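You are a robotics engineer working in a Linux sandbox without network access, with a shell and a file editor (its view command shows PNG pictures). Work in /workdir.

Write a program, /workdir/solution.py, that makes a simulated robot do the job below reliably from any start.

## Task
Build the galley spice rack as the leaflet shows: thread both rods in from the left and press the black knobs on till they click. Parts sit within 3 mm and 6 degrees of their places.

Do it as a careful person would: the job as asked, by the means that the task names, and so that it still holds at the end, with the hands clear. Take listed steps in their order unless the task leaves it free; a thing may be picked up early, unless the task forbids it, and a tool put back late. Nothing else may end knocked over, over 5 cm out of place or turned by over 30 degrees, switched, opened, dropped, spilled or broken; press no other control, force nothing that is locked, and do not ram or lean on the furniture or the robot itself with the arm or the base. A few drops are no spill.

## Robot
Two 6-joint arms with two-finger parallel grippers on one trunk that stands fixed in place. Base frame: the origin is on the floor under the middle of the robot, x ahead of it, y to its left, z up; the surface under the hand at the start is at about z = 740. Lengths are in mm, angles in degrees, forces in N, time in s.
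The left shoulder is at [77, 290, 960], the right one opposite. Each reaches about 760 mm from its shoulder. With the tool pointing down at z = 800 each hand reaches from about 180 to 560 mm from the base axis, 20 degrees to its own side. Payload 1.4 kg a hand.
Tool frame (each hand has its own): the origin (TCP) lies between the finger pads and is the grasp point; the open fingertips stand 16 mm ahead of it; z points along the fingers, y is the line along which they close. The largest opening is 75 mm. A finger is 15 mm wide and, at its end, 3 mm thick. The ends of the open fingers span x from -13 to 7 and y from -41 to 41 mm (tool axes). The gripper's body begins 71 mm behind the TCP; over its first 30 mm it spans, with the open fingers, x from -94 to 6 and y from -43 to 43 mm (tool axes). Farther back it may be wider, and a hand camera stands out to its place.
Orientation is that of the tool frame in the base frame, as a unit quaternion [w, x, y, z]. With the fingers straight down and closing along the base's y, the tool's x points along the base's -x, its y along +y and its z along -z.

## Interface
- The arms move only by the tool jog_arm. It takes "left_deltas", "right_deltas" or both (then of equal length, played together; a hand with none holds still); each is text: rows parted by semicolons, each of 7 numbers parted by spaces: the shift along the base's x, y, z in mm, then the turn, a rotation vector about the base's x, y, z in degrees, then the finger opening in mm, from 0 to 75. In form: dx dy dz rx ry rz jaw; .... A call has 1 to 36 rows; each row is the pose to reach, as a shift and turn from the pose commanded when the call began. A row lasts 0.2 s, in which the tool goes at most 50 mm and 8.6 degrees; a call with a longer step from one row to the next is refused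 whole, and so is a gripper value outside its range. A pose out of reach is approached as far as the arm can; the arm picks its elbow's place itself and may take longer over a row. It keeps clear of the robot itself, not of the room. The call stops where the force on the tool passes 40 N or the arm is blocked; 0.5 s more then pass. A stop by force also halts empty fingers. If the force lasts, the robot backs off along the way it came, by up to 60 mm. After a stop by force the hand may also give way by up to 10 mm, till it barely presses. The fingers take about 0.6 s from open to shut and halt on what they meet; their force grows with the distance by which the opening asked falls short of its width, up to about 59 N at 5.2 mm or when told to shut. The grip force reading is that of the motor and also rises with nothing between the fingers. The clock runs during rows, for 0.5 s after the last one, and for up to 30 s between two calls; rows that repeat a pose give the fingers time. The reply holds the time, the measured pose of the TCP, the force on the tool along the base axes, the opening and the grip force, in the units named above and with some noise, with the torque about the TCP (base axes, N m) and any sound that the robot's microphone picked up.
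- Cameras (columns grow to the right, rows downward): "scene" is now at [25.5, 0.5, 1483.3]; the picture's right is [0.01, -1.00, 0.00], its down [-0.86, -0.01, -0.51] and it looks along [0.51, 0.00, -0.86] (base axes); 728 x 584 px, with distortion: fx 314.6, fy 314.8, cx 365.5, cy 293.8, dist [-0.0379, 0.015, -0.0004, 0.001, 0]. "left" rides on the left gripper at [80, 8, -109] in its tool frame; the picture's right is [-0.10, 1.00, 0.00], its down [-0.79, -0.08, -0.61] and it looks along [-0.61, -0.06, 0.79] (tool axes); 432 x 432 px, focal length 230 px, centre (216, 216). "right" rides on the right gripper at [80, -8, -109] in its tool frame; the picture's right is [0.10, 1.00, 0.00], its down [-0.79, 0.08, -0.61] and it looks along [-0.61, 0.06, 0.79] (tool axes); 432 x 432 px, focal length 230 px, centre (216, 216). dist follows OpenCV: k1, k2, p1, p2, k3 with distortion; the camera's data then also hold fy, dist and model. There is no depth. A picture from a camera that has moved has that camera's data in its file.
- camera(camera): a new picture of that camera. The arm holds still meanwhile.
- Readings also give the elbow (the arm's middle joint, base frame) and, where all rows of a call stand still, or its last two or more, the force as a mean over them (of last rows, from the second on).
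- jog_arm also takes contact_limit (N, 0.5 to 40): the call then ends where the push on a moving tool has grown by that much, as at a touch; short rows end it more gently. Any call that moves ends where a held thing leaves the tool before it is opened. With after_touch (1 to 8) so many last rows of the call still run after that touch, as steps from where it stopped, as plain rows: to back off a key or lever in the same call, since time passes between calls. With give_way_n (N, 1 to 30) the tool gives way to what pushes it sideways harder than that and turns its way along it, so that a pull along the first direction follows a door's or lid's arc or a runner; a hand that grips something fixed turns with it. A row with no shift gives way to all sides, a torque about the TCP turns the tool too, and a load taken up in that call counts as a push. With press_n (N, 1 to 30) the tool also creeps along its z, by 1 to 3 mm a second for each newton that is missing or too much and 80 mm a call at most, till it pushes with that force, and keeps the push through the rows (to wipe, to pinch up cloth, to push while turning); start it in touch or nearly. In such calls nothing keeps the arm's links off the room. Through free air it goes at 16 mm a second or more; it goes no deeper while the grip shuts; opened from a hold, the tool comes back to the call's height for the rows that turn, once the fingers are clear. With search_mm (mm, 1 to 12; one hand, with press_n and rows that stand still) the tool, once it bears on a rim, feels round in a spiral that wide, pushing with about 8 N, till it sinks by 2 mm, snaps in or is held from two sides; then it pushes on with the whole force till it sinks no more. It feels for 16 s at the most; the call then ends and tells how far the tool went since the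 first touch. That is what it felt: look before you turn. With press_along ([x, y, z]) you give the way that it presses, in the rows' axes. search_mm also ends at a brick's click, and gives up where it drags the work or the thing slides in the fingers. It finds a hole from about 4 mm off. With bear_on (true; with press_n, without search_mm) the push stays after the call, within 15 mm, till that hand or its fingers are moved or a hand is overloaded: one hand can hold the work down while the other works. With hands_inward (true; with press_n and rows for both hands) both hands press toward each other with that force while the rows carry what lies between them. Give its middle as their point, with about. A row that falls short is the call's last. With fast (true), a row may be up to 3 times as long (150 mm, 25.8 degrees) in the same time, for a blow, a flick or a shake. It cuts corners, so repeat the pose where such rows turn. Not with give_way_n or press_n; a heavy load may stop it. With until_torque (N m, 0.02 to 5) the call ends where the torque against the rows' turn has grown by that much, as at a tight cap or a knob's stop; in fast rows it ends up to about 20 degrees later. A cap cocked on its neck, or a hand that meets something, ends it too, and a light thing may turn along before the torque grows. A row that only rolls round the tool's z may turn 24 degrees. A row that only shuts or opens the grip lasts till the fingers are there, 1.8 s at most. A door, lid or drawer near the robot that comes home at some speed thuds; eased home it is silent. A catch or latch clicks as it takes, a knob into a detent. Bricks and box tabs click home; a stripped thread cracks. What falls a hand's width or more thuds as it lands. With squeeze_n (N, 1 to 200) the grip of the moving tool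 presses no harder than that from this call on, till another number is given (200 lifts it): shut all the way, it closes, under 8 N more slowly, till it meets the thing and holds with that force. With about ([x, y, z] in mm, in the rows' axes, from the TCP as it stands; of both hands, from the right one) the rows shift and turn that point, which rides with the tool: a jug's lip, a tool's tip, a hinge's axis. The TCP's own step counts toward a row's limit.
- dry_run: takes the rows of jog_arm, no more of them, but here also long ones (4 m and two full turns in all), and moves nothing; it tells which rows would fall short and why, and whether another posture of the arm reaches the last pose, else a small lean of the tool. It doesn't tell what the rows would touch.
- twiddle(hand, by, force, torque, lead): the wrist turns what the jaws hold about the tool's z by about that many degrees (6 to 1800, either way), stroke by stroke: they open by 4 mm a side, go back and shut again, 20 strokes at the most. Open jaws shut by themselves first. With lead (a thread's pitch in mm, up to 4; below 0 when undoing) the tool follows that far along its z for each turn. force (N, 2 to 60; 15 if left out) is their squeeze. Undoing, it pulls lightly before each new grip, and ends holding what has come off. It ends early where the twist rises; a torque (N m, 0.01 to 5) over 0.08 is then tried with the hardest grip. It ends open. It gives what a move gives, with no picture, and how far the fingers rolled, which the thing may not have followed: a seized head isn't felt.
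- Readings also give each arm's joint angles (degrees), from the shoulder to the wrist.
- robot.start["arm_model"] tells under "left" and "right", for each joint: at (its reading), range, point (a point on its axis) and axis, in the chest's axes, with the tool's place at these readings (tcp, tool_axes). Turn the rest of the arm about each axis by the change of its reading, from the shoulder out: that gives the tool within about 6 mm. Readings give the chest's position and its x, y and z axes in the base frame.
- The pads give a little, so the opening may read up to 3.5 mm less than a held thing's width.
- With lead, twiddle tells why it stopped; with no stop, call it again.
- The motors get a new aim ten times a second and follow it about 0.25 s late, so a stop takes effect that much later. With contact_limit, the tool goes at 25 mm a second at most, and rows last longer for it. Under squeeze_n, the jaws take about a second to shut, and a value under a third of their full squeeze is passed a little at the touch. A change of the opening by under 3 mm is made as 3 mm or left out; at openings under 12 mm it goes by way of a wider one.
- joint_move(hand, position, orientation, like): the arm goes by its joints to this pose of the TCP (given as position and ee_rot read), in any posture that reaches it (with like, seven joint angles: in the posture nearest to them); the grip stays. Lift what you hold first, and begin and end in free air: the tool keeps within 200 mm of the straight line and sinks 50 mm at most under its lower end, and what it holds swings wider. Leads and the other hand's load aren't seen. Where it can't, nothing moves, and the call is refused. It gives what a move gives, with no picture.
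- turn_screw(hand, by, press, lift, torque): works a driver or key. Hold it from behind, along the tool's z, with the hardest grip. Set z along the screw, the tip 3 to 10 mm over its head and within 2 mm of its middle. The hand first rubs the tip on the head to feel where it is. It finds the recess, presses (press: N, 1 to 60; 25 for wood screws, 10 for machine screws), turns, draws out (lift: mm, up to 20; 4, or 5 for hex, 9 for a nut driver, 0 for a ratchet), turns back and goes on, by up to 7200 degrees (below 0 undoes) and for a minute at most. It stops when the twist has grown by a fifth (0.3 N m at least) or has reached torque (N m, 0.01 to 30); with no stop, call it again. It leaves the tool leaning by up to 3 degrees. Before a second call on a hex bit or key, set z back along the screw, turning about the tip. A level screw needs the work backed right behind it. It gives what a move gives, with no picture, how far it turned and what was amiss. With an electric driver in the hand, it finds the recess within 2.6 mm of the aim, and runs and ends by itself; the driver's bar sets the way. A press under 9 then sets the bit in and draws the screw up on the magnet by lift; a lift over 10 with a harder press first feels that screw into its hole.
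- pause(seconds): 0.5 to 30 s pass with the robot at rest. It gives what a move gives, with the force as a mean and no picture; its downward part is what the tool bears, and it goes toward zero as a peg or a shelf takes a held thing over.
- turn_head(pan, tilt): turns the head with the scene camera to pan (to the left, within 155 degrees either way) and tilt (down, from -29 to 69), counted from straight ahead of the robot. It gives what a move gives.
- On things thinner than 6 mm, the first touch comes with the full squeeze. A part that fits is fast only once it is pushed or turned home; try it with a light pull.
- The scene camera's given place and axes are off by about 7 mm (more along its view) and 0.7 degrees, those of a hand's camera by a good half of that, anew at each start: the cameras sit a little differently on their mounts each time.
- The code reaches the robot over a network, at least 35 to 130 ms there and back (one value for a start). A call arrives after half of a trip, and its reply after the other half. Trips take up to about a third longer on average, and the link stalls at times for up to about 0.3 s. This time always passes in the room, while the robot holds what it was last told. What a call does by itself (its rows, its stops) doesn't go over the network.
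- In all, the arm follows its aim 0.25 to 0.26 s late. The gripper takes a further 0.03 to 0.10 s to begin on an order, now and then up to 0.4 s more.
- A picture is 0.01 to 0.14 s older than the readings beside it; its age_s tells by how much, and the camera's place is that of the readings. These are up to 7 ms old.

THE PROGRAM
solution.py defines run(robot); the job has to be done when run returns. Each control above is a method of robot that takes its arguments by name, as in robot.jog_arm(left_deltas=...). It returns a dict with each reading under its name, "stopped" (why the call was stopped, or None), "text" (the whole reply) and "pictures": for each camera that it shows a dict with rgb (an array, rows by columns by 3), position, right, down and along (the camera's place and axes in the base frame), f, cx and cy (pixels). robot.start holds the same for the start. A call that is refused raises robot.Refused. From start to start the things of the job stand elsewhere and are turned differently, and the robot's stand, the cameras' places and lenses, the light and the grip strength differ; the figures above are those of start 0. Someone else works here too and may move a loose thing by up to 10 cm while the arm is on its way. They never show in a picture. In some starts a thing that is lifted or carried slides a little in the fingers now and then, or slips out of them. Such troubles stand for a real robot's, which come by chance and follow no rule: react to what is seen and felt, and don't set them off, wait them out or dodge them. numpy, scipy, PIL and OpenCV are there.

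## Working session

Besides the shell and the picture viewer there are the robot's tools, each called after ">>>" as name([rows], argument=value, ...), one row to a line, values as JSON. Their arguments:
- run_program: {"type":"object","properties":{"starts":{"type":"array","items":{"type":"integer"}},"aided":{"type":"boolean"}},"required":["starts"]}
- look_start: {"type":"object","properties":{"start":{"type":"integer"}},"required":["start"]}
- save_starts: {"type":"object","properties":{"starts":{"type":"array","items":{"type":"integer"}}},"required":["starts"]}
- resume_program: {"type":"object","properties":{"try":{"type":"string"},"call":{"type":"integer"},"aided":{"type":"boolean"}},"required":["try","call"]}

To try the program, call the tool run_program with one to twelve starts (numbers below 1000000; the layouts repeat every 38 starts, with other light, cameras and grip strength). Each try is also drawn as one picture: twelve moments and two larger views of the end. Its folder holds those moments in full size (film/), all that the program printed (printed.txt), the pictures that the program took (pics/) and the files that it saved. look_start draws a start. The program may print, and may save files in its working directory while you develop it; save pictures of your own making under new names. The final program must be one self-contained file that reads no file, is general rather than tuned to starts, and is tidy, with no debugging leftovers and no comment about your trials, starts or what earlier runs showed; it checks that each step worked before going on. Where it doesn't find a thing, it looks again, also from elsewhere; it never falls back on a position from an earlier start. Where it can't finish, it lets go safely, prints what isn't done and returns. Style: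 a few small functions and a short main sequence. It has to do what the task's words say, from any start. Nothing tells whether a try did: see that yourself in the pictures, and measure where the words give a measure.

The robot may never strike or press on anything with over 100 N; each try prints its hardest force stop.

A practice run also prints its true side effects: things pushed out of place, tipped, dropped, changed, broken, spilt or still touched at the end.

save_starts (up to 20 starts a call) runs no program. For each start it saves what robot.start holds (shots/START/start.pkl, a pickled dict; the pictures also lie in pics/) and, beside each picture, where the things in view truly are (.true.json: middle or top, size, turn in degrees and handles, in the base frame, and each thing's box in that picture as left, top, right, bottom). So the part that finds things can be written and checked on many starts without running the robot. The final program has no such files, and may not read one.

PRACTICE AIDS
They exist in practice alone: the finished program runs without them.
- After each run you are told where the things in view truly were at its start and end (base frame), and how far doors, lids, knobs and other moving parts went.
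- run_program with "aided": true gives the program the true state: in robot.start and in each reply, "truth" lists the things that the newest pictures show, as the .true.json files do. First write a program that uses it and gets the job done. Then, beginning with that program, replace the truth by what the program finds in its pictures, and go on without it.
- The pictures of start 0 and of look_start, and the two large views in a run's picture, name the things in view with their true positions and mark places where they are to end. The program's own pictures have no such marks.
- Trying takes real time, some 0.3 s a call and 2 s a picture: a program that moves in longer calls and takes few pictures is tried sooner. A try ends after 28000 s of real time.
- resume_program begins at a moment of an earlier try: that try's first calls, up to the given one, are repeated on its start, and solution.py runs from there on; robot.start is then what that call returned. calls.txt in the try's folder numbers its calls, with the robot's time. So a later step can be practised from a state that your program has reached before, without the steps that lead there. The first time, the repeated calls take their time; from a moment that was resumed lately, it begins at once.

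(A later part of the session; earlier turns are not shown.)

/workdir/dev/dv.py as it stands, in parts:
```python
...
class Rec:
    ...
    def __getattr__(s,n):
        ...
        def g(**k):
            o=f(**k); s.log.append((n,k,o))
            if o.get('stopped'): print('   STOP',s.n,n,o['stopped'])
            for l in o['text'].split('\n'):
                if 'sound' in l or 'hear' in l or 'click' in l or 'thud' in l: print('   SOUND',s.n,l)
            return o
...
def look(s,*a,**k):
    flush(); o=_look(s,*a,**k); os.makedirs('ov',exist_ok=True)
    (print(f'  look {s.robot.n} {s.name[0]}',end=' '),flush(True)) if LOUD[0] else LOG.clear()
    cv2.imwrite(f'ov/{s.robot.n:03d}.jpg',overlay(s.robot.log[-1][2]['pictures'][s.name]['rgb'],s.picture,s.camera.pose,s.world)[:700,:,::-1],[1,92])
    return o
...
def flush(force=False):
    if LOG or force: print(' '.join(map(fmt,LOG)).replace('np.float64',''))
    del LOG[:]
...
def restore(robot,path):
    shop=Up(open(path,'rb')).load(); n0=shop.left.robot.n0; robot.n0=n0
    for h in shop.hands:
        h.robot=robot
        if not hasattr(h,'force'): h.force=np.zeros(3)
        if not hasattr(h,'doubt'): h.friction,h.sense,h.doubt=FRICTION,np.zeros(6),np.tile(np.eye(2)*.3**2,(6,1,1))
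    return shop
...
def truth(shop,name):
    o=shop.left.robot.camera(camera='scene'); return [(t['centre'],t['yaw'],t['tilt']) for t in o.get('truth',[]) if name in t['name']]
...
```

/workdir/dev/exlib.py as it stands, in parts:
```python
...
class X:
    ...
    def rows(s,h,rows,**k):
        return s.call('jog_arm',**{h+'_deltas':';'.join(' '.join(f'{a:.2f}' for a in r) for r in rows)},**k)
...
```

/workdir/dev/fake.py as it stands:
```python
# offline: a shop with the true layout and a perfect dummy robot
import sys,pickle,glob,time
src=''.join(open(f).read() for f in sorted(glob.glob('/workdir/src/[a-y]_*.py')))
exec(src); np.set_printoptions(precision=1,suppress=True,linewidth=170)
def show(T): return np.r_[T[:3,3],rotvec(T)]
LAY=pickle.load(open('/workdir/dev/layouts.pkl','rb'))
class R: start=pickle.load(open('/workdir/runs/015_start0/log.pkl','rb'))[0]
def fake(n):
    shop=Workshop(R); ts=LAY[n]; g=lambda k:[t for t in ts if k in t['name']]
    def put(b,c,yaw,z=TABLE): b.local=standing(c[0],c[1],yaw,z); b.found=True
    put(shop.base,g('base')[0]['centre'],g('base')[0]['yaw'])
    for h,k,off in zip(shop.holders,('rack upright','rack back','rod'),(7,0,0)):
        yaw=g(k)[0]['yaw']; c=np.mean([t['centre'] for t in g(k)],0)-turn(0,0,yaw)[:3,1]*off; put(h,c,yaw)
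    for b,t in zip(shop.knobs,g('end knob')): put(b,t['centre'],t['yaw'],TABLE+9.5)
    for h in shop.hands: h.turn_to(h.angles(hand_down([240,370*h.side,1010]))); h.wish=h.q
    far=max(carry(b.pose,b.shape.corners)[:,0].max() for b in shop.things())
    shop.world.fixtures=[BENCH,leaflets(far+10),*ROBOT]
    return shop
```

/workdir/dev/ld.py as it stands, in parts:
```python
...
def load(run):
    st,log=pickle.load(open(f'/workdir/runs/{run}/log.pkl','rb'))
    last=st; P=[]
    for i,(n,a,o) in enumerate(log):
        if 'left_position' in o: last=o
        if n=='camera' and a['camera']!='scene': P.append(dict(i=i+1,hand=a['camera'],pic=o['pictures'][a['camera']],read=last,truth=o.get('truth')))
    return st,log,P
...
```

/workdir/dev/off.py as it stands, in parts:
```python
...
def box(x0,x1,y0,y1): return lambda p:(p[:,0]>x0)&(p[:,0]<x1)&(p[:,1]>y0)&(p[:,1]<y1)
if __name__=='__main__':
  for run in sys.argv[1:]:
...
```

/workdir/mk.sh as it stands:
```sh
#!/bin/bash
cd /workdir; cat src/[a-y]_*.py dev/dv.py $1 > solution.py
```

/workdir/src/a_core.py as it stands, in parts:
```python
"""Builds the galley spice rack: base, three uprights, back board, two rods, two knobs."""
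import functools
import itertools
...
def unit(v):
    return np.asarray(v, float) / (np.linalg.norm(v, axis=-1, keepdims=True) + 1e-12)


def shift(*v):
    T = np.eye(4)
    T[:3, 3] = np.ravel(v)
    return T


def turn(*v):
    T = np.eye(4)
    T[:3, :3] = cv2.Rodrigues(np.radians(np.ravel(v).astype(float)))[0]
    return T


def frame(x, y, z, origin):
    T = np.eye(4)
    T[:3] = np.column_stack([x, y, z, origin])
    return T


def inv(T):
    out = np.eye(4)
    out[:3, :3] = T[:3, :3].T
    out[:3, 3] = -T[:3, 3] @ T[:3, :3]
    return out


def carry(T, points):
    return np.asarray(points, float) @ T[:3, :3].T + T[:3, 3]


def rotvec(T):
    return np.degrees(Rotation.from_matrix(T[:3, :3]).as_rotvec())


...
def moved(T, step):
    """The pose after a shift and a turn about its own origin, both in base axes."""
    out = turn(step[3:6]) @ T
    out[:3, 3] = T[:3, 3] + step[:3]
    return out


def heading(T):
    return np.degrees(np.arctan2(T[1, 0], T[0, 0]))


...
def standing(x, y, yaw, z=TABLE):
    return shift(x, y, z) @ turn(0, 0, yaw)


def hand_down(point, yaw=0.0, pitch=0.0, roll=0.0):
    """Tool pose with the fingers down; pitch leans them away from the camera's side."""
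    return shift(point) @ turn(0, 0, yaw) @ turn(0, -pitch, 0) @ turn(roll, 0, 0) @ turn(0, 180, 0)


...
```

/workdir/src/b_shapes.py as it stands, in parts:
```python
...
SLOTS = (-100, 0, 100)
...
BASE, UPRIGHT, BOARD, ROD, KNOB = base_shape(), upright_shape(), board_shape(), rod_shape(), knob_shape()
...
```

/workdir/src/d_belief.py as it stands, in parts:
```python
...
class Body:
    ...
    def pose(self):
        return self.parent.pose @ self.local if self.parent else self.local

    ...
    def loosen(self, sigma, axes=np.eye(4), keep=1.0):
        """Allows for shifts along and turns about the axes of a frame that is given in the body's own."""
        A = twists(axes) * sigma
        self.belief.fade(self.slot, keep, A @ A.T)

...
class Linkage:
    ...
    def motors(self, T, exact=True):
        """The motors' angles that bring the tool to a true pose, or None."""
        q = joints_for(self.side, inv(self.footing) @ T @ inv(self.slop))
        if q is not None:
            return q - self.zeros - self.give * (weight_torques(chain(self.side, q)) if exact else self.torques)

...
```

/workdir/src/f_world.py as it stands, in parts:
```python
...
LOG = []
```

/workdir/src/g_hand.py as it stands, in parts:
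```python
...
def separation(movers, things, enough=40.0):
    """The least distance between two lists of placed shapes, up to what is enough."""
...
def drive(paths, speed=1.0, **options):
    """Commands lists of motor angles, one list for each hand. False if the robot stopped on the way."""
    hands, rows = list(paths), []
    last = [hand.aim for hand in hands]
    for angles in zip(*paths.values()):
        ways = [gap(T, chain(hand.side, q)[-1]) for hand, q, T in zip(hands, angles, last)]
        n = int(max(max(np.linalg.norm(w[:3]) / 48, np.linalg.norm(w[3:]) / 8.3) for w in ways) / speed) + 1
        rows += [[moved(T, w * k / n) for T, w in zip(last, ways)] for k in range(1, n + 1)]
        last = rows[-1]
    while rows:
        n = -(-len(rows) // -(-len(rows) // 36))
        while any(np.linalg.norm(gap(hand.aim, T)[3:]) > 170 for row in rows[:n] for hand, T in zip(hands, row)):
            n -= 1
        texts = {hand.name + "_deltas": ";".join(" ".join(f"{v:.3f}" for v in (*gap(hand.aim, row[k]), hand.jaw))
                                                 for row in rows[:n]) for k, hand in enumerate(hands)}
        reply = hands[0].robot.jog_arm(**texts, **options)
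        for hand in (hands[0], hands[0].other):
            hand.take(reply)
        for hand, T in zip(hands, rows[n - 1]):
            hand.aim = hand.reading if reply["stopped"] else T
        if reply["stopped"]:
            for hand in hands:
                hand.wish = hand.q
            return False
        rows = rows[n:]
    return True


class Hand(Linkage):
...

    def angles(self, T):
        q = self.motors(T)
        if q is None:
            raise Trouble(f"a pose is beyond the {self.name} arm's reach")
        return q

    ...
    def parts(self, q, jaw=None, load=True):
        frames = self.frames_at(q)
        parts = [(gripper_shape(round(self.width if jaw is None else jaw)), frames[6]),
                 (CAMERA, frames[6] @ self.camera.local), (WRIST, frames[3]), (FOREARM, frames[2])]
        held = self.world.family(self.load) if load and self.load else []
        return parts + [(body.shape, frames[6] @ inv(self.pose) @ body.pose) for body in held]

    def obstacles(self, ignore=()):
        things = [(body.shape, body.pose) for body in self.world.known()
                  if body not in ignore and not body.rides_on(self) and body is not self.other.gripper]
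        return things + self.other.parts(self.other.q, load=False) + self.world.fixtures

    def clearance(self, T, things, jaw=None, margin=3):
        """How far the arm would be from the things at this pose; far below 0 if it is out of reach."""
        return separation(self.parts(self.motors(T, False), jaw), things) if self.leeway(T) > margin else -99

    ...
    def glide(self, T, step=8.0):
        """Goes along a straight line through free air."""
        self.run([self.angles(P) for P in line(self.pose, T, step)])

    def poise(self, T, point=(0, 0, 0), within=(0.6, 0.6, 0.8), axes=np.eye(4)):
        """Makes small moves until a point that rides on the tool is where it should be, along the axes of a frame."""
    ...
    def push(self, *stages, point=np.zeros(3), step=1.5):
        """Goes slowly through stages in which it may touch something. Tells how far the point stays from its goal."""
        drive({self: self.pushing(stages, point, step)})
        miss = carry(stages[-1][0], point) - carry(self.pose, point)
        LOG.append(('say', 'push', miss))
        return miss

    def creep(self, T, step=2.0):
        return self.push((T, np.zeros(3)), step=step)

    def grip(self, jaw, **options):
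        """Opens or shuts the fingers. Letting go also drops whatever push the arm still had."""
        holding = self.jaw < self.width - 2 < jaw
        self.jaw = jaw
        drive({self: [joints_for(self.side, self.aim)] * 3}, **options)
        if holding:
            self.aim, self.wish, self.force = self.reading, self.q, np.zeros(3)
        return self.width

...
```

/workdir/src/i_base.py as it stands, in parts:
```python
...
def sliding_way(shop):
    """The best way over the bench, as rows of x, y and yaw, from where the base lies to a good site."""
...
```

```bash
cd /workdir
python3 - <<'EOF'
p='/workdir/src/g_hand.py'; s=open(p).read()
s=s.replace('''        for hand, T in zip(hands, rows[n - 1]):
            hand.aim = hand.reading if reply["stopped"] else T
        if reply["stopped"]:
            for hand in hands:
                hand.wish = hand.q
            return False
''','''        if reply["stopped"] or "out of reach" in reply["text"]:
            for hand in hands:
                hand.rebase(1.0)
            return False
        for hand, T in zip(hands, rows[n - 1]):
            hand.aim = T
''')
s=s.replace('''    def angles(self, T):''','''    def rebase(self, doubt):
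        """Notes that the robot now commands about the pose that it has reached."""
        self.aim, self.wish, self.force = self.reading, self.q, np.zeros(3)
        self.doubt[:, 0, 0] += doubt ** 2

    def angles(self, T):''')
s=s.replace('''            self.aim, self.wish, self.force = self.reading, self.q, np.zeros(3)
        return self.width''','''            self.rebase(0.2)
        return self.width''')
open(p,'w').write(s)
p='/workdir/dev/dv.py'; s=open(p).read()
s=s.replace("if 'sound' in l or","if 'reach' in l or 'sound' in l or")
open(p,'w').write(s)
EOF
cat > dev/e6.py <<'EOF'
def main(robot):
    LOUD[0]=0
    shop=restore(robot,'/workdir/runs/023_start0/ck_above.pkl'); L,R=shop.hands; b=shop.base; h=L; W=shop.world; u=h.load
    place=lambda: b.pose@shift(0,0,18)
    c=np.array([4.3,13.5,-16]); tip=carry(u.local,c)
    at=lambda x,y,z,rx,ry: place()@shift(x,y,z)@turn(-rx,ry,0)@shift(-c)@inv(u.local)
    F=lambda *f: place()[:3,:3]@f
    now=lambda: carry(inv(place())@u.pose,c)
    def s(tag): LOG.clear(); T=inv(place())@u.pose; print(tag,np.r_[now(),rotvec(T)].round(1),end=' ')
    for n,(x,y) in enumerate(((0,0),(-1.5,-1),(1.5,1),(0,0))):
        h.poise(at(1.5+x,11+y,3,6,9),tip,(1,1.5,1)); R.look(); s('hover')
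        h.push((at(1.5+x,11+y,-1,6,9),F(0,0,-.5)),(at(5,14,-3,6,9),F(.6,.3,-.5)),point=tip); s('slid'); print()
        for k in range(8):
            z=now()[2]; f=.5+.2*k
            h.push((at(5,15,z+.5,5,4),F(.5,f,0)),(at(5,15,z-3,4,3),F(.5,f,-1)),point=tip); s(f'   y{k}'); print()
            if now()[2]<-5: break
        p=now()
        h.push((at(p[0],p[1],-12,0,0),F(0,0,-3)),point=tip); s('in')
        print(truth(shop,'upright')[2],truth(shop,'base'))
        if n==3: break
        h.creep(shift(0,0,25)@h.pose)
        b.loosen([2,2,0,0,0,.5]); R.look(); LOG.clear()
    p=now()
    if p[2]>-8: return
    R.glide(shift(0,-60,40)@R.pose)
    for f in (6,12,18,24,30):
        h.push((at(p[0],p[1],-16,0,0),F(0,0,-f)),point=tip); s(f'F{f}'); print(h.reply['left_wrist_force'],truth(shop,'upright')[2])
    h.creep(at(p[0],p[1],-16,0,0)); s('relaxed')
    h.creep(shift(0,0,10)@h.pose); s('pulled'); print(truth(shop,'upright')[2],truth(shop,'base'))
EOF
./mk.sh dev/e6.py
```

```text
(no output)
```

>>> resume_program(try="023_start0", call=134, aided=true)

```text
start 0: the program ran to its end; ended at 542 s after 73 calls; force stops 0; side effects: sr upright3 is still touched; picture: runs/029_start0/film.png
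truly, at the start (base frame, mm): spice rack base middle [385.0, 5.0, 749.0], turned 62.0 degrees; rack upright middle [469.0, 289.0, 797.0], turned -104.0 degrees; rack upright middle [457.0, 239.0, 797.0], turned -104.0 degrees; rack upright middle [444.0, 188.0, 797.0], turned -104.0 degrees; rack back board middle [598.0, 96.0, 788.0], turned -89.0 degrees; guard rail rod middle [559.0, -191.0, 761.0], turned -72.0 degrees; guard rail rod middle [605.0, -177.0, 761.0], turned -72.0 degrees; rail end knob middle [353.0, -186.0, 750.0], turned 58.0 degrees; rail end knob middle [393.0, -256.0, 750.0], turned 80.0 degrees; upright holder middle [450.0, 241.0, 751.0], turned -104.0 degrees; rail rest middle [581.0, -182.0, 751.0], turned -72.0 degrees; back board holder middle [598.0, 96.0, 752.0], turned -89.0 degrees; power outlet middle [515.0, 380.0, 760.0], turned -90.0 degrees; battery gauge middle [430.0, 440.0, 759.0], turned -90.0 degrees; charging outlet middle [515.0, 450.0, 760.0], turned -90.0 degrees; dimmer knob middle [590.0, 380.0, 750.0], turned -90.0 degrees
truly, at the end (base frame, mm): spice rack base middle [277.0, 2.0, 749.0], turned -89.0 degrees; rack upright middle [469.0, 289.0, 797.0], turned -104.0 degrees; rack upright middle [456.0, 239.0, 797.0], turned -104.0 degrees; rack upright middle [302.0, -15.0, 810.0], turned -90.0 degrees; rack back board middle [598.0, 96.0, 788.0], turned -89.0 degrees; guard rail rod middle [559.0, -191.0, 761.0], turned -72.0 degrees; guard rail rod middle [605.0, -177.0, 761.0], turned -72.0 degrees; rail end knob middle [353.0, -186.0, 750.0], turned 58.0 degrees; rail end knob middle [393.0, -256.0, 750.0], turned 80.0 degrees; rail rest middle [581.0, -182.0, 751.0], turned -72.0 degrees; upright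 holder middle [450.0, 241.0, 751.0], turned -104.0 degrees; back board holder middle [598.0, 96.0, 752.0], turned -89.0 degrees
[poise 6 [ 0.2  0.1 -0.5]]
hover [ 1.6 12.1  3.2 -6.   8.9  0. ] slid [ 4.8 15.2 -1.7 -6.1  9.1  0.3] 
   y0 [10.1 18.6  0.1 -2.9  2.1 -0.2] 
   y1 [11.3 22.4  0.1 -2.7  2.  -0.2] 
   y2 [12.  23.1  0.1 -2.5  1.8 -0.1] 
   y3 [12.4 23.8  0.3 -2.2  1.6 -0.1] 
   y4 [13.5 27.3  0.3 -1.7  1.6 -0. ] 
   y5 [14.6 29.7  0.3 -1.3  1.6 -0. ] 
   y6 [13.9 30.   0.1 -1.2  1.5 -0. ] 
   y7 [14.2 34.1  0.4 -0.8  1.6  0.3] 
in [24.6 42.9  1.4  1.9 -2.3 -0. ] ([305.0, -16.0, 810.0], -89.0, 3) [([277.0, 3.0, 749.0], -89.0, 0)]
[push [-1.65  0.87 -2.69]]
[poise 2 [0.1 0.8 0.2]]
hover [ 0.8 11.8  2.8 -6.2  9.  -0.1] slid [ 3.7 14.1 -2.2 -6.   9.2 -0.1] 
   y0 [11.9 18.5 -0.2 -2.7  2.1 -0.1] 
   y1 [10.7 18.9  0.1 -2.8  2.1 -0.1] 
   y2 [13.3 23.1  0.  -2.3  1.7  0. ] 
   y3 [14.2 23.7 -0.  -2.1  1.6  0.1] 
   y4 [14.7 27.1  0.3 -1.5  1.6  0.1] 
   y5 [14.7 28.6  0.4 -1.2  1.5  0.2] 
   y6 [15.7 31.2  0.4 -0.9  1.3  0.3] 
   y7 [15.3 32.8  0.6 -0.6  1.4  0.3] 
in [24.8 42.2  1.4  2.  -2.   0.2] ([304.0, -17.0, 810.0], -89.0, 3) [([277.0, 3.0, 749.0], -89.0, 0)]
[push [-0.77  0.26 -2.91]]
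[poise 2 [-0.5 -1.5  0.2]]
hover [ 2.2 13.1  2.6 -5.9  9.1 -0. ] slid [ 4.2 15.3 -3.6 -6.   9.2 -0.1] 
   y0 [ 6.4 15.2 -1.1 -3.4  2.9 -0.4] 
   y1 [13.3 21.3 -0.2 -2.5  1.9 -0.4] 
   y2 [13.2 21.9 -0.3 -2.7  2.  -0.3] 
   y3 [14.4 23.9 -0.  -2.2  1.8 -0.3] 
   y4 [13.4 25.6 -0.  -2.   1.8 -0.1] 
   y5 [15.5 27.5 -0.3 -1.6  1.4 -0.1] 
   y6 [14.9 29.7 -0.1 -1.1  1.5  0.1] 
   y7 [14.1 30.8 -0.1 -0.8  1.6  0.1] 
in [24.3 39.3  1.2  1.8 -2.2 -0.2] ([302.0, -15.0, 810.0], -90.0, 3) [([277.0, 2.0, 749.0], -89.0, 0)]
[push [-1.25  0.81 -2.51]]
[poise 5 [-0.3 -0.4 -0.6]]
hover [ 1.7 11.4  3.4 -6.   9.  -0. ] slid [ 4.6 12.5 -2.3 -6.3  9.2 -0.1] 
   y0 [ 9.7 17.7 -0.3 -2.8  2.6 -0.1] 
   y1 [12.7 21.2 -0.3 -2.4  2.1  0.1] 
   y2 [13.5 22.2 -0.2 -2.3  2.   0.1] 
   y3 [12.4 23.4 -0.2 -2.3  2.   0.2] 
   y4 [13.8 25.5 -0.2 -1.6  1.4  0.1] 
   y5 [14.2 27.1 -0.1 -1.5  1.8  0.4] 
   y6 [13.9 28.  -0.1 -1.2  1.5  0.3] 
   y7 [14.5 30.8 -0.1 -0.9  1.6  0.3] 
in [23.  38.   0.8  1.5 -1.7 -0.3] ([302.0, -15.0, 810.0], -90.0, 3) [([277.0, 2.0, 749.0], -89.0, 0)]
```

```bash
cd /workdir
grep -n "rebase" src/g_hand.py | head; cat > dev/e6.py <<'EOF'
def main(robot):
    LOUD[0]=0
    shop=restore(robot,'/workdir/runs/023_start0/ck_above.pkl'); L,R=shop.hands; b=shop.base; h=L; W=shop.world; u=h.load
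    place=lambda: b.pose@shift(0,0,18)
    c=np.array([4.3,13.5,-16]); tip=carry(u.local,c)
    at=lambda x,y,z,rx,ry: place()@shift(x,y,z)@turn(-rx,ry,0)@shift(-c)@inv(u.local)
    F=lambda *f: place()[:3,:3]@f
    now=lambda: carry(inv(place())@u.pose,c)
    def s(tag): LOG.clear(); T=inv(place())@u.pose; print(tag,np.r_[now(),rotvec(T)].round(1),end=' ')
    for n,(x,y) in enumerate(((0,0),(-1.5,-1),(1.5,1))):
        h.poise(at(1.5+x,11+y,3,5,7),tip,(1,1.5,1)); R.look(); s('hover')
        if n==2: R.glide(shift(0,-60,40)@R.pose)
        h.push((at(1.5+x,11+y,-1.5,5,7),F(0,0,-1)),(at(5,14,-3,5,7),F(.8,.5,-1)),point=tip); s('slid'); print()
        for k in range(8):
            z=now()[2]
            h.push((at(5,15,z-1.5,4,3),F(.7,.9+.25*k,-1)),point=tip); s(f'   y{k}'); print()
            if now()[2]<-4.8: break
        p=now()
        h.push((at(p[0],p[1],-12,0,0),F(0,0,-3)),point=tip); s('in')
        print(truth(shop,'upright')[2],truth(shop,'base'))
        if n==2: break
        h.creep(shift(0,0,25)@h.pose)
        b.loosen([2,2,0,0,0,.5]); R.look(); LOG.clear()
    p=now()
    if p[2]>-8: return
    for f in (6,12,18,24,30):
        h.push((at(p[0],p[1],-16,0,0),F(0,0,-f)),point=tip); s(f'F{f}'); print(h.reply['left_wrist_force'],truth(shop,'upright')[2])
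    h.creep(at(p[0],p[1],-16,0,0)); s('relaxed')
    h.creep(shift(0,0,10)@h.pose); s('pulled'); print(truth(shop,'upright')[2],truth(shop,'base'))
EOF
./mk.sh dev/e6.py
```

```text
63:                hand.rebase(1.0)
95:    def rebase(self, doubt):
228:            self.rebase(0.2)
```

>>> resume_program(try="023_start0", call=134, aided=true)

```text
start 0: the program ran to its end; ended at 438 s after 51 calls; force stops 0; side effects: sr upright3 is still touched; picture: runs/030_start0/film.png
truly, at the start (base frame, mm): spice rack base middle [385.0, 5.0, 749.0], turned 62.0 degrees; rack upright middle [469.0, 289.0, 797.0], turned -104.0 degrees; rack upright middle [457.0, 239.0, 797.0], turned -104.0 degrees; rack upright middle [444.0, 188.0, 797.0], turned -104.0 degrees; rack back board middle [598.0, 96.0, 788.0], turned -89.0 degrees; guard rail rod middle [559.0, -191.0, 761.0], turned -72.0 degrees; guard rail rod middle [605.0, -177.0, 761.0], turned -72.0 degrees; rail end knob middle [353.0, -186.0, 750.0], turned 58.0 degrees; rail end knob middle [393.0, -256.0, 750.0], turned 80.0 degrees; upright holder middle [450.0, 241.0, 751.0], turned -104.0 degrees; rail rest middle [581.0, -182.0, 751.0], turned -72.0 degrees; back board holder middle [598.0, 96.0, 752.0], turned -89.0 degrees; power outlet middle [515.0, 380.0, 760.0], turned -90.0 degrees; battery gauge middle [430.0, 440.0, 759.0], turned -90.0 degrees; charging outlet middle [515.0, 450.0, 760.0], turned -90.0 degrees; dimmer knob middle [590.0, 380.0, 750.0], turned -90.0 degrees
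truly, at the end (base frame, mm): spice rack base middle [286.0, -4.0, 749.0], turned -89.0 degrees; rack upright middle [469.0, 289.0, 797.0], turned -104.0 degrees; rack upright middle [456.0, 239.0, 797.0], turned -104.0 degrees; rack upright middle [287.0, -4.0, 803.0], turned -89.0 degrees; rack back board middle [598.0, 96.0, 788.0], turned -89.0 degrees; guard rail rod middle [559.0, -191.0, 761.0], turned -72.0 degrees; guard rail rod middle [605.0, -177.0, 761.0], turned -72.0 degrees; rail end knob middle [353.0, -186.0, 750.0], turned 58.0 degrees; rail end knob middle [393.0, -256.0, 750.0], turned 80.0 degrees; rail rest middle [581.0, -182.0, 751.0], turned -72.0 degrees; upright holder middle [450.0, 241.0, 751.0], turned -104.0 degrees; back board holder middle [598.0, 96.0, 752.0], turned -89.0 degrees
[poise 3 [ 0.3 -1.6 -0.6]]
hover [ 0.7 11.2  3.  -4.9  7.   0.3] slid [ 5.3 14.3 -4.8 -5.   7.2  0.3] 
   y0 [ 6.3 15.7 -6.2 -3.7  3.1  0.2] 
in [  7.4  16.  -15.4  -0.3  -0.3   0.4] ([280.0, 1.0, 793.0], -89.0, 1) [([279.0, 1.0, 749.0], -89.0, 0)]
[push [-1.24 -0.9  -0.35]]
[poise 3 [ 0.5 -0.4  0.3]]
hover [-0.5 10.6  2.6 -5.1  7.1  0.2] slid [ 4.8 12.7 -2.3 -5.1  7.   0.2] 
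   y0 [ 5.2 15.9 -1.6 -3.5  3.1 -0.2] 
   y1 [ 4.7 15.8 -2.2 -3.5  3.3 -0.1] 
   y2 [ 4.5 16.2 -2.4 -3.4  3.3 -0.1] 
   y3 [ 4.7 16.5 -2.4 -3.4  3.3 -0. ] 
   y4 [ 4.4 16.5 -2.4 -3.4  3.3 -0.1] 
   y5 [ 4.4 16.4 -2.5 -3.4  3.3 -0. ] 
   y6 [ 5.2 17.3 -2.4 -3.2  3.2 -0.3] 
   y7 [ 4.9 17.3 -2.6 -3.3  3.4 -0.3] 
in [12.9 27.9  1.2  2.  -1.5  0.4] ([293.0, -5.0, 809.0], -89.0, 3) [([283.0, 0.0, 749.0], -89.0, 0)]
[push [-0.86 -0.04 -1.26]]
[poise 1 [-0.3 -1.2 -0.4]]
hover [ 1.7 13.5  3.6 -4.8  6.9  0. ] slid [ 5.4 15.8 -3.8 -4.9  7.3 -0. ] 
   y0 [ 6.4 16.9 -5.  -3.4  3.6 -0.1] 
in [  7.6  17.2 -14.9  -0.2   0.3   0.1] ([287.0, -4.0, 793.0], -89.0, 0) [([286.0, -4.0, 749.0], -89.0, 0)]
F6 [  7.7  16.3 -16.2  -0.3   0.3  -0. ] [1.9, -3.1, 4.7] ([287.0, -4.0, 793.0], -89.0, 0)
F12 [  6.9  15.7 -17.1  -0.2   0.4  -0.1] [2.0, -0.5, 8.3] ([287.0, -3.0, 793.0], -89.0, 0)
F18 [  5.6  14.8 -17.3  -0.3   0.4  -0.3] [0.7, 0.5, 14.1] ([286.0, -3.0, 793.0], -89.0, 0)
F24 [  5.8  14.6 -17.3  -0.3   0.4  -0.2] [1.3, 0.4, 16.0] ([286.0, -3.0, 793.0], -89.0, 0)
F30 [  5.   13.5 -18.5  -0.5   0.6  -0.2] [0.4, -0.7, 22.0] ([286.0, -3.0, 793.0], -89.0, 0)
relaxed [  7.9  16.5 -15.9  -0.1  -0.1  -0.1] pulled [ 8.3 17.6 -4.6  0.  -0.1  0. ] ([287.0, -4.0, 803.0], -89.0, 0) [([286.0, -4.0, 749.0], -89.0, 0)]
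```

```bash
cd /workdir
cat > src/j_plan.py <<'EOF'


# ---------------------------------------------------------------- choosing how to hold a part

Grip = collections.namedtuple("Grip", "pose width jaw cost fits")


def spins(n):
    return [turn(360 * k / n, 0, 0) for k in range(n)]


def upright_grips():
    return [Grip(hand_down([0, -6, 72], yaw, pitch, lean), 9, 28, abs(pitch - 10) / 8 + abs(lean), True)
            for yaw in (90, -90) for pitch in (-25, -10, 0, 10, 20, 30, 40) for lean in (0, -7, 7)]


def board_grips():
    return [Grip(hand_down([x, 0, 74], 0, pitch, lean), 7, 30, abs(pitch - 10) / 8 + abs(lean) + abs(x) / 20, abs(x) < 80)
            for x in (-105, -65, -40, 40, 65, 105) for pitch in range(-30, 61, 15) for lean in (0, -7, 7, -14, 14, -21, 21)]


def rod_grips():
    return [Grip(shift(x, 0, 0) @ hand_down([0, 0, 0], yaw, pitch) @ shift(0, 0, -5), 9.6, 26, abs(pitch - 10) / 8 + abs(x) / 30, x < -50)
            for x in (-92, -40, 0, 30, 48) for yaw in (0, 180) for pitch in range(-30, 46, 15)]


def knob_grips():
    return [Grip(shift(-2, 0, 0) @ hand_down([0, 0, 0], yaw, pitch) @ shift(2, 0, -back), 19, 38, abs(abs(pitch) - 35) / 4 + back - 9, True)
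            for yaw in (0, 180) for pitch in range(-35, 36, 10) for back in (9, 11, 13)]


GRIPS = {UPRIGHT: upright_grips(), BOARD: board_grips(), ROD: rod_grips(), KNOB: knob_grips()}
TWINS = {UPRIGHT: [np.eye(4)], BOARD: [np.eye(4), turn(0, 0, 180)], ROD: spins(24), KNOB: spins(8)}
WAYS = {UPRIGHT: [(0, 0, 0), (0, 0, 35)], BOARD: [(0, 0, 0), (0, 0, 60)], ROD: [(-85, 0, 0), (-240, 0, 0)], KNOB: [(0, 0, 0), (-30, 0, 0)]}
NO_WAY = -1000.0


def ease(hand, poses, jaw, things):
    """How well the empty hand can take these poses: far from its joints' limits and clear of things."""
    leeway = min(hand.leeway(T) for T in poses)
    room = separation(hand.parts(hand.motors(poses[0], False), jaw, load=False), things, 6) if leeway > 3 else 0
    return min(leeway, 22) + 2 * room if room > 1.5 else NO_WAY


def straightened(G):
    """The grip that is left of a leaning one when the fingers have shut and the part has turned to lie flat on them."""
    across = np.eye(3)[np.abs(G[:3, 1]).argmax()] * np.sign(G[np.abs(G[:3, 1]).argmax(), 1])
    axis = np.cross(G[:3, 1], across)
    return moved(G, np.r_[0, 0, 0, unit(axis) * np.degrees(np.arcsin(np.linalg.norm(axis)))])


def best_take(hand, part, grip, things):
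    """The ease of the best of the like ways to take a part with a grip, and that tool pose in the part's frame."""
    def rated(G):
        T = part.pose @ G
        return ease(hand, [T, T @ shift(0, 0, -45), shift(0, 0, 35) @ T], grip.jaw, things) if T[2, 2] < 0 else NO_WAY
    return max(((rated(twin @ grip.pose), twin @ grip.pose) for twin in TWINS[part.shape]), key=lambda c: c[0])


def best_fit(hand, shape, G, home, things):
    """The ease of the best of the like ways to bring a part home in this grip, and the part's pose for it."""
    def rated(P):
        poses = [home @ shift(way) @ inv(home) @ P @ G for way in WAYS[shape]]
        return ease(hand, poses, 20, things) if poses[0][2, 2] < 0 else NO_WAY
    return max(((rated(home @ twin), home @ twin) for twin in TWINS[shape]), key=lambda c: c[0])
EOF
sed -i 's/^import functools/import collections\nimport functools/' src/a_core.py
cat > dev/p1.py <<'EOF'
exec(open('/workdir/dev/fake.py').read())
import os
SITES=pickle.load(open('/workdir/dev/sites.pkl','rb')) if os.path.exists('/workdir/dev/sites.pkl') else {}
def ready(n):
    shop=fake(n)
    if n not in SITES: SITES[n]=sliding_way(shop)[-1]; pickle.dump(SITES,open('/workdir/dev/sites.pkl','wb'))
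    shop.base.local=standing(*SITES[n]); return shop
if __name__=='__main__':
  for n in range(int(sys.argv[1]),int(sys.argv[2])):
    shop=ready(n); t=time.time(); out=f'{n} {SITES[n].round().astype(int)}'
    homes=[shift(x,0,18) for x in SLOTS]+[shift(0,28,18)]+[shift(4,-28,z) for z in (46,78)]+[shift(116,-28,z)@turn(0,0,180) for z in (46,78)]
    us=sorted(shop.uprights,key=lambda u:-u.pose[1,3])
    for part,home in zip(us+[shop.board]+shop.rods+shop.knobs,homes):
        res=[]
        for h in shop.hands:
            things=h.obstacles(); th2=h.obstacles([part]); best=(-99,None); bt=(-99,None); bf=-99
            for g in GRIPS[part.shape]:
                a,G=best_take(h,part,g,things); b=best_fit(h,part.shape,straightened(g.pose),shop.base.pose@home,th2)[0] if g.fits else NO_WAY
                if min(a,b)-g.cost>best[0]: best=(min(a,b)-g.cost,g)
                if a-g.cost>bt[0]: bt=(a-g.cost,g)
                bf=max(bf,b-g.cost)
            res.append((best[0],bt[0],bf,best[1],bt[1]))
        d=max(res[0][0],res[1][0]); out+=f' {part.name[0]}:'+(f'{"LR"[res[1][0]>res[0][0]]}{d:.0f}' if d>12 else f'({d:.0f} t{res[0][1]:.0f},{res[1][1]:.0f} f{res[0][2]:.0f},{res[1][2]:.0f})')
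        part.put(home,np.zeros(6),shop.base)
    print(out.replace('-99','-'),f'{time.time()-t:.0f}s',flush=True)
EOF
time python3 dev/p1.py 0 2
```

```text
Traceback (most recent call last):
  File "/workdir/dev/p1.py", line 23, in <module>
    d=max(res[0][0],res[1][0]); out+=f' {part.name[0]}:'+(f'{"LR"[res[1][0]>res[0][0]]}{d:.0f}' if d>12 else f'({d:.0f} t{res[0][1]:.0f},{res[1][1]:.0f} f{res[0][2]:.0f},{res[1][2]:.0f})')
                                                             ~~~~^^^^^^^^^^^^^^^^^^^^^
TypeError: string indices must be integers, not 'numpy.bool'

real	0m7.268s
user	0m7.247s
sys	0m0.111s
```

```bash
cd /workdir; sed -i 's/"LR"\[res\[1\]\[0\]>res\[0\]\[0\]\]/"LR"[int(res[1][0]>res[0][0])]/' dev/p1.py; export OMP_NUM_THREADS=1; time timeout 560 python3 dev/p1.py 0 14
```

```text
0 [280   0 -90] u:L34 u:L34 u:L34 b:L20 r:L20 r:L18 k:R22 k:R25 5s
1 [280   0 -90] u:L34 u:L34 u:L34 b:R26 r:(11 t18,33 f30,-) r:(4 t4,26 f30,-) k:R25 k:R25 5s
2 [280   0 270] u:L34 u:L34 u:L33 b:(-1 t6,- f31,31) r:(- t-,29 f30,-) r:(- t-,17 f30,-) k:R22 k:R25 4s
3 [280   0 -90] u:L34 u:L34 u:L34 b:(-3 t-,22 f31,31) r:(- t-,28 f30,-) r:(- t-,21 f30,-) k:R17 k:(- t-,27 f14,32) 4s
4 [290 -60 270] u:L34 u:L34 u:R26 b:L30 r:R21 r:R24 k:R16 k:R21 5s
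5 [280   0 270] u:L34 u:L34 u:L34 b:R26 r:(11 t14,33 f30,-) r:(- t-,26 f30,-) k:R25 k:R25 4s
6 [ 280 -100  -90] u:L34 u:L34 u:R27 b:R28 r:R21 r:R24 k:R22 k:R25 4s
7 [290 -20 270] u:L34 u:L34 u:L32 b:L26 r:L20 r:(5 t5,25 f30,-) k:R22 k:R19 4s
8 [280   0 -90] u:L34 u:L34 u:L34 b:L28 r:(6 t6,33 f30,-) r:(6 t6,23 f30,-) k:R25 k:R14 4s
9 [280 -20 -90] u:L34 u:L34 u:L33 b:L31 r:L22 r:L20 k:R27 k:R15 5s
10 [280   0 -90] u:L34 u:L34 u:L34 b:R22 r:L21 r:(- t-,21 f30,-) k:R22 k:R25 4s
11 [280   0 270] u:L34 u:L34 u:L34 b:L30 r:L20 r:(7 t7,21 f30,-) k:(12 t-,24 f-,32) k:(- t21,27 f14,32) 6s
12 [280   0 -90] u:L34 u:L34 u:L34 b:R25 r:(11 t19,33 f30,-) r:(- t-,25 f30,-) k:R22 k:R25 6s
13 [280   0 -90] u:L34 u:L34 u:L34 b:L30 r:L21 r:L21 k:R23 k:R19 5s
real	2m17.943s
user	2m11.444s
sys	0m0.841s
```

```bash
cd /workdir; export OMP_NUM_THREADS=1; time timeout 570 python3 dev/p1.py 14 38
```

```text
14 [280   0 -90] u:L34 u:L34 u:L34 b:L28 r:L18 r:L19 k:R18 k:R14 5s
15 [ 260 -100  -82] u:L34 u:L34 u:R34 b:L28 r:L20 r:R24 k:R21 k:R21 6s
16 [280   0 -90] u:L34 u:L34 u:L34 b:L31 r:L20 r:(10 t10,24 f30,-) k:R22 k:R25 5s
17 [280   0 270] u:L34 u:L27 u:R27 b:R25 r:(- t-,33 f30,-) r:(- t-,26 f30,-) k:R25 k:R23 5s
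18 [280   0 270] u:L34 u:L34 u:L34 b:L28 r:(- t-,33 f30,-) r:(- t-,26 f30,-) k:R18 k:R25 5s
19 [270   0 -90] u:L34 u:L34 u:L34 b:R26 r:L18 r:L19 k:R24 k:R24 5s
20 [280 -20 -90] u:L34 u:L34 u:L33 b:R26 r:L21 r:L20 k:R20 k:R15 6s
21 [280   0 -90] u:L34 u:L34 u:L30 b:(7 t7,16 f31,31) r:L15 r:(5 t5,7 f30,-) k:(- t-,22 f-,32) k:R25 4s
22 [280   0 -90] u:L34 u:L34 u:L34 b:(8 t8,-3 f31,31) r:L22 r:L20 k:(- t-,27 f-,32) k:R24 4s
23 [280   0 -90] u:L34 u:L34 u:L34 b:L24 r:L20 r:L20 k:R22 k:R25 5s
24 [280   0 -90] u:L34 u:L34 u:L34 b:(10 t10,11 f31,31) r:(7 t7,31 f30,-) r:(9 t9,21 f30,-) k:R22 k:R22 5s
25 [280   0 -90] u:L34 u:L34 u:L34 b:R19 r:(- t-,33 f30,-) r:(- t-,25 f30,-) k:R25 k:(- t-,22 f14,32) 5s
26 [290 -60 -90] u:L34 u:L34 u:L13 b:L31 r:L24 r:R24 k:R15 k:R22 7s
27 [280   0 -90] u:L34 u:L34 u:L34 b:R19 r:(4 t4,33 f30,-) r:(- t-,25 f30,-) k:R22 k:R17 5s
28 [280   0 -90] u:L34 u:L34 u:L34 b:(- t-11,-1 f31,31) r:(- t-,33 f30,-) r:(- t-,26 f30,-) k:R25 k:R16 5s
29 [280   0 -90] u:L34 u:L34 u:L34 b:L28 r:L20 r:L20 k:R22 k:R22 6s
30 [280   0 270] u:L34 u:L34 u:L34 b:R26 r:L20 r:L20 k:R25 k:R25 6s
31 [280   0 -90] u:L34 u:L34 u:L34 b:L28 r:L20 r:(- t-,25 f30,-) k:R18 k:R25 6s
32 [280   0 -90] u:L34 u:L34 u:L34 b:R30 r:(- t-,33 f30,-) r:(- t-,26 f30,-) k:R23 k:R25 6s
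33 [280   0 -90] u:L34 u:L34 u:L34 b:L29 r:L19 r:(9 t9,26 f30,-) k:R18 k:R22 6s
34 [280   0 -90] u:L34 u:L34 u:L27 b:L19 r:(3 t3,33 f30,-) r:(- t-,26 f30,-) k:R25 k:R18 5s
35 [ 280 -100  270] u:L34 u:L34 u:R27 b:R30 r:R21 r:R24 k:(- t-,23 f-,32) k:R25 5s
36 [280   0 -90] u:L34 u:L34 u:L34 b:L21 r:L20 r:L20 k:R25 k:R22 5s
37 [280   0 -90] u:L34 u:L34 u:L34 b:L30 r:L20 r:(- t-,26 f30,-) k:R22 k:R25 6s
real	4m35.204s
user	4m7.032s
sys	0m1.746s
```

```bash
cd /workdir; export OMP_NUM_THREADS=1; cat > dev/p2.py <<'EOF'
__name__='x'
exec(open('/workdir/dev/p1.py').read())
for n in (2,3,21,22,24,28):
    shop=ready(n); b=shop.board; print(n,'board',b.pose[:2,3],heading(b.pose))
    for h in shop.hands:
        things=h.obstacles(); res=[]
        for x in (-112,-105,-80,-65,-40,40,65,80,105,112):
          for pitch in range(-80,81,10):
            for lean in (0,-5,5,-10,10,-15,15,-20,20,-25,25,-30,30):
              for yaw in (0,180):
                T=b.pose@hand_down([x,0,74],yaw,pitch,lean)
                if min(h.leeway(T),h.leeway(shift(0,0,30)@T))>2: res.append((abs(lean),abs(x),abs(pitch),x,yaw,pitch,lean,round(h.leeway(T)),T))
        res.sort(key=lambda r:r[:3]); ok=[]
        for r in res:
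            if h.clearance(r[-1],things,30,2)>1: ok.append(r[3:8])
            if len(ok)>3: break
        print('   ',h.name,ok)
for n in (3,11,21,22,25,35):
    shop=ready(n); print(n,[(k.pose[:2,3].round().tolist(),round(heading(k.pose))) for k in shop.knobs])
EOF
python3 dev/p2.py | sed 's/np.float64//g'
```

```text
2 board [691. 105.] -80.0
    left [(-40, 0, 70, 10, 17), (-65, 0, 70, 10, 18), (-80, 0, 70, 10, 19), (-105, 180, -60, -10, 4)]
    right []
3 board [667. 127.] -118.00000000000001
    left [(-40, 180, 50, -20, 9), (-65, 180, 60, -20, 18), (-80, 180, 60, -20, 17), (40, 0, 0, 25, 11)]
    right [(40, 180, 70, 0, 16), (65, 180, 60, 0, 13), (65, 180, 70, 0, 30), (80, 180, 60, 0, 23)]
21 board [624. 123.] -96.00000000000001
    left [(-40, 180, -10, -15, 11), (-40, 180, -20, -15, 13), (40, 180, -20, -15, 13), (-40, 180, -30, -15, 13)]
    right [(40, 180, 70, -5, 13), (65, 180, 70, -5, 22), (80, 180, 60, -5, 12), (80, 180, 70, -5, 27)]
22 board [636. 236.] -104.0
    left [(40, 0, 0, 15, 14), (-40, 0, -10, 15, 15), (40, 0, -10, 15, 14), (40, 180, 10, -15, 12)]
    right [(105, 180, 70, 0, 3), (112, 180, 70, 0, 9), (105, 180, 70, -5, 15), (112, 180, 70, -5, 19)]
24 board [622. 105.] -93.0
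    left [(-40, 0, 50, 10, 10), (-40, 0, 60, 10, 15), (-40, 0, 70, 10, 20), (-65, 0, 60, 10, 10)]
    right [(80, 180, 60, -5, 7), (105, 180, 60, -5, 14), (112, 180, 60, -5, 16), (40, 180, 60, -10, 9)]
28 board [676.   7.] -92.0
    left [(-80, 0, 60, 20, 11), (-105, 0, 60, 20, 11), (-105, 0, 70, 20, 21), (-112, 0, 60, 20, 11)]
    right [(80, 180, 60, -15, 6), (105, 180, 60, -15, 10), (112, 0, -50, 15, 2), (112, 180, 60, -15, 10)]
3 [([433.0, -302.0], 122), ([564.0, -328.0], 106)]
11 [([533.0, -169.0], 108), ([518.0, -109.0], 125)]
21 [([566.0, -280.0], 128), ([425.0, -243.0], 79)]
22 [([559.0, -110.0], 129), ([474.0, -240.0], 103)]
25 [([362.0, -262.0], 95), ([521.0, -285.0], 125)]
35 [([573.0, -160.0], 121), ([375.0, -357.0], 86)]
```

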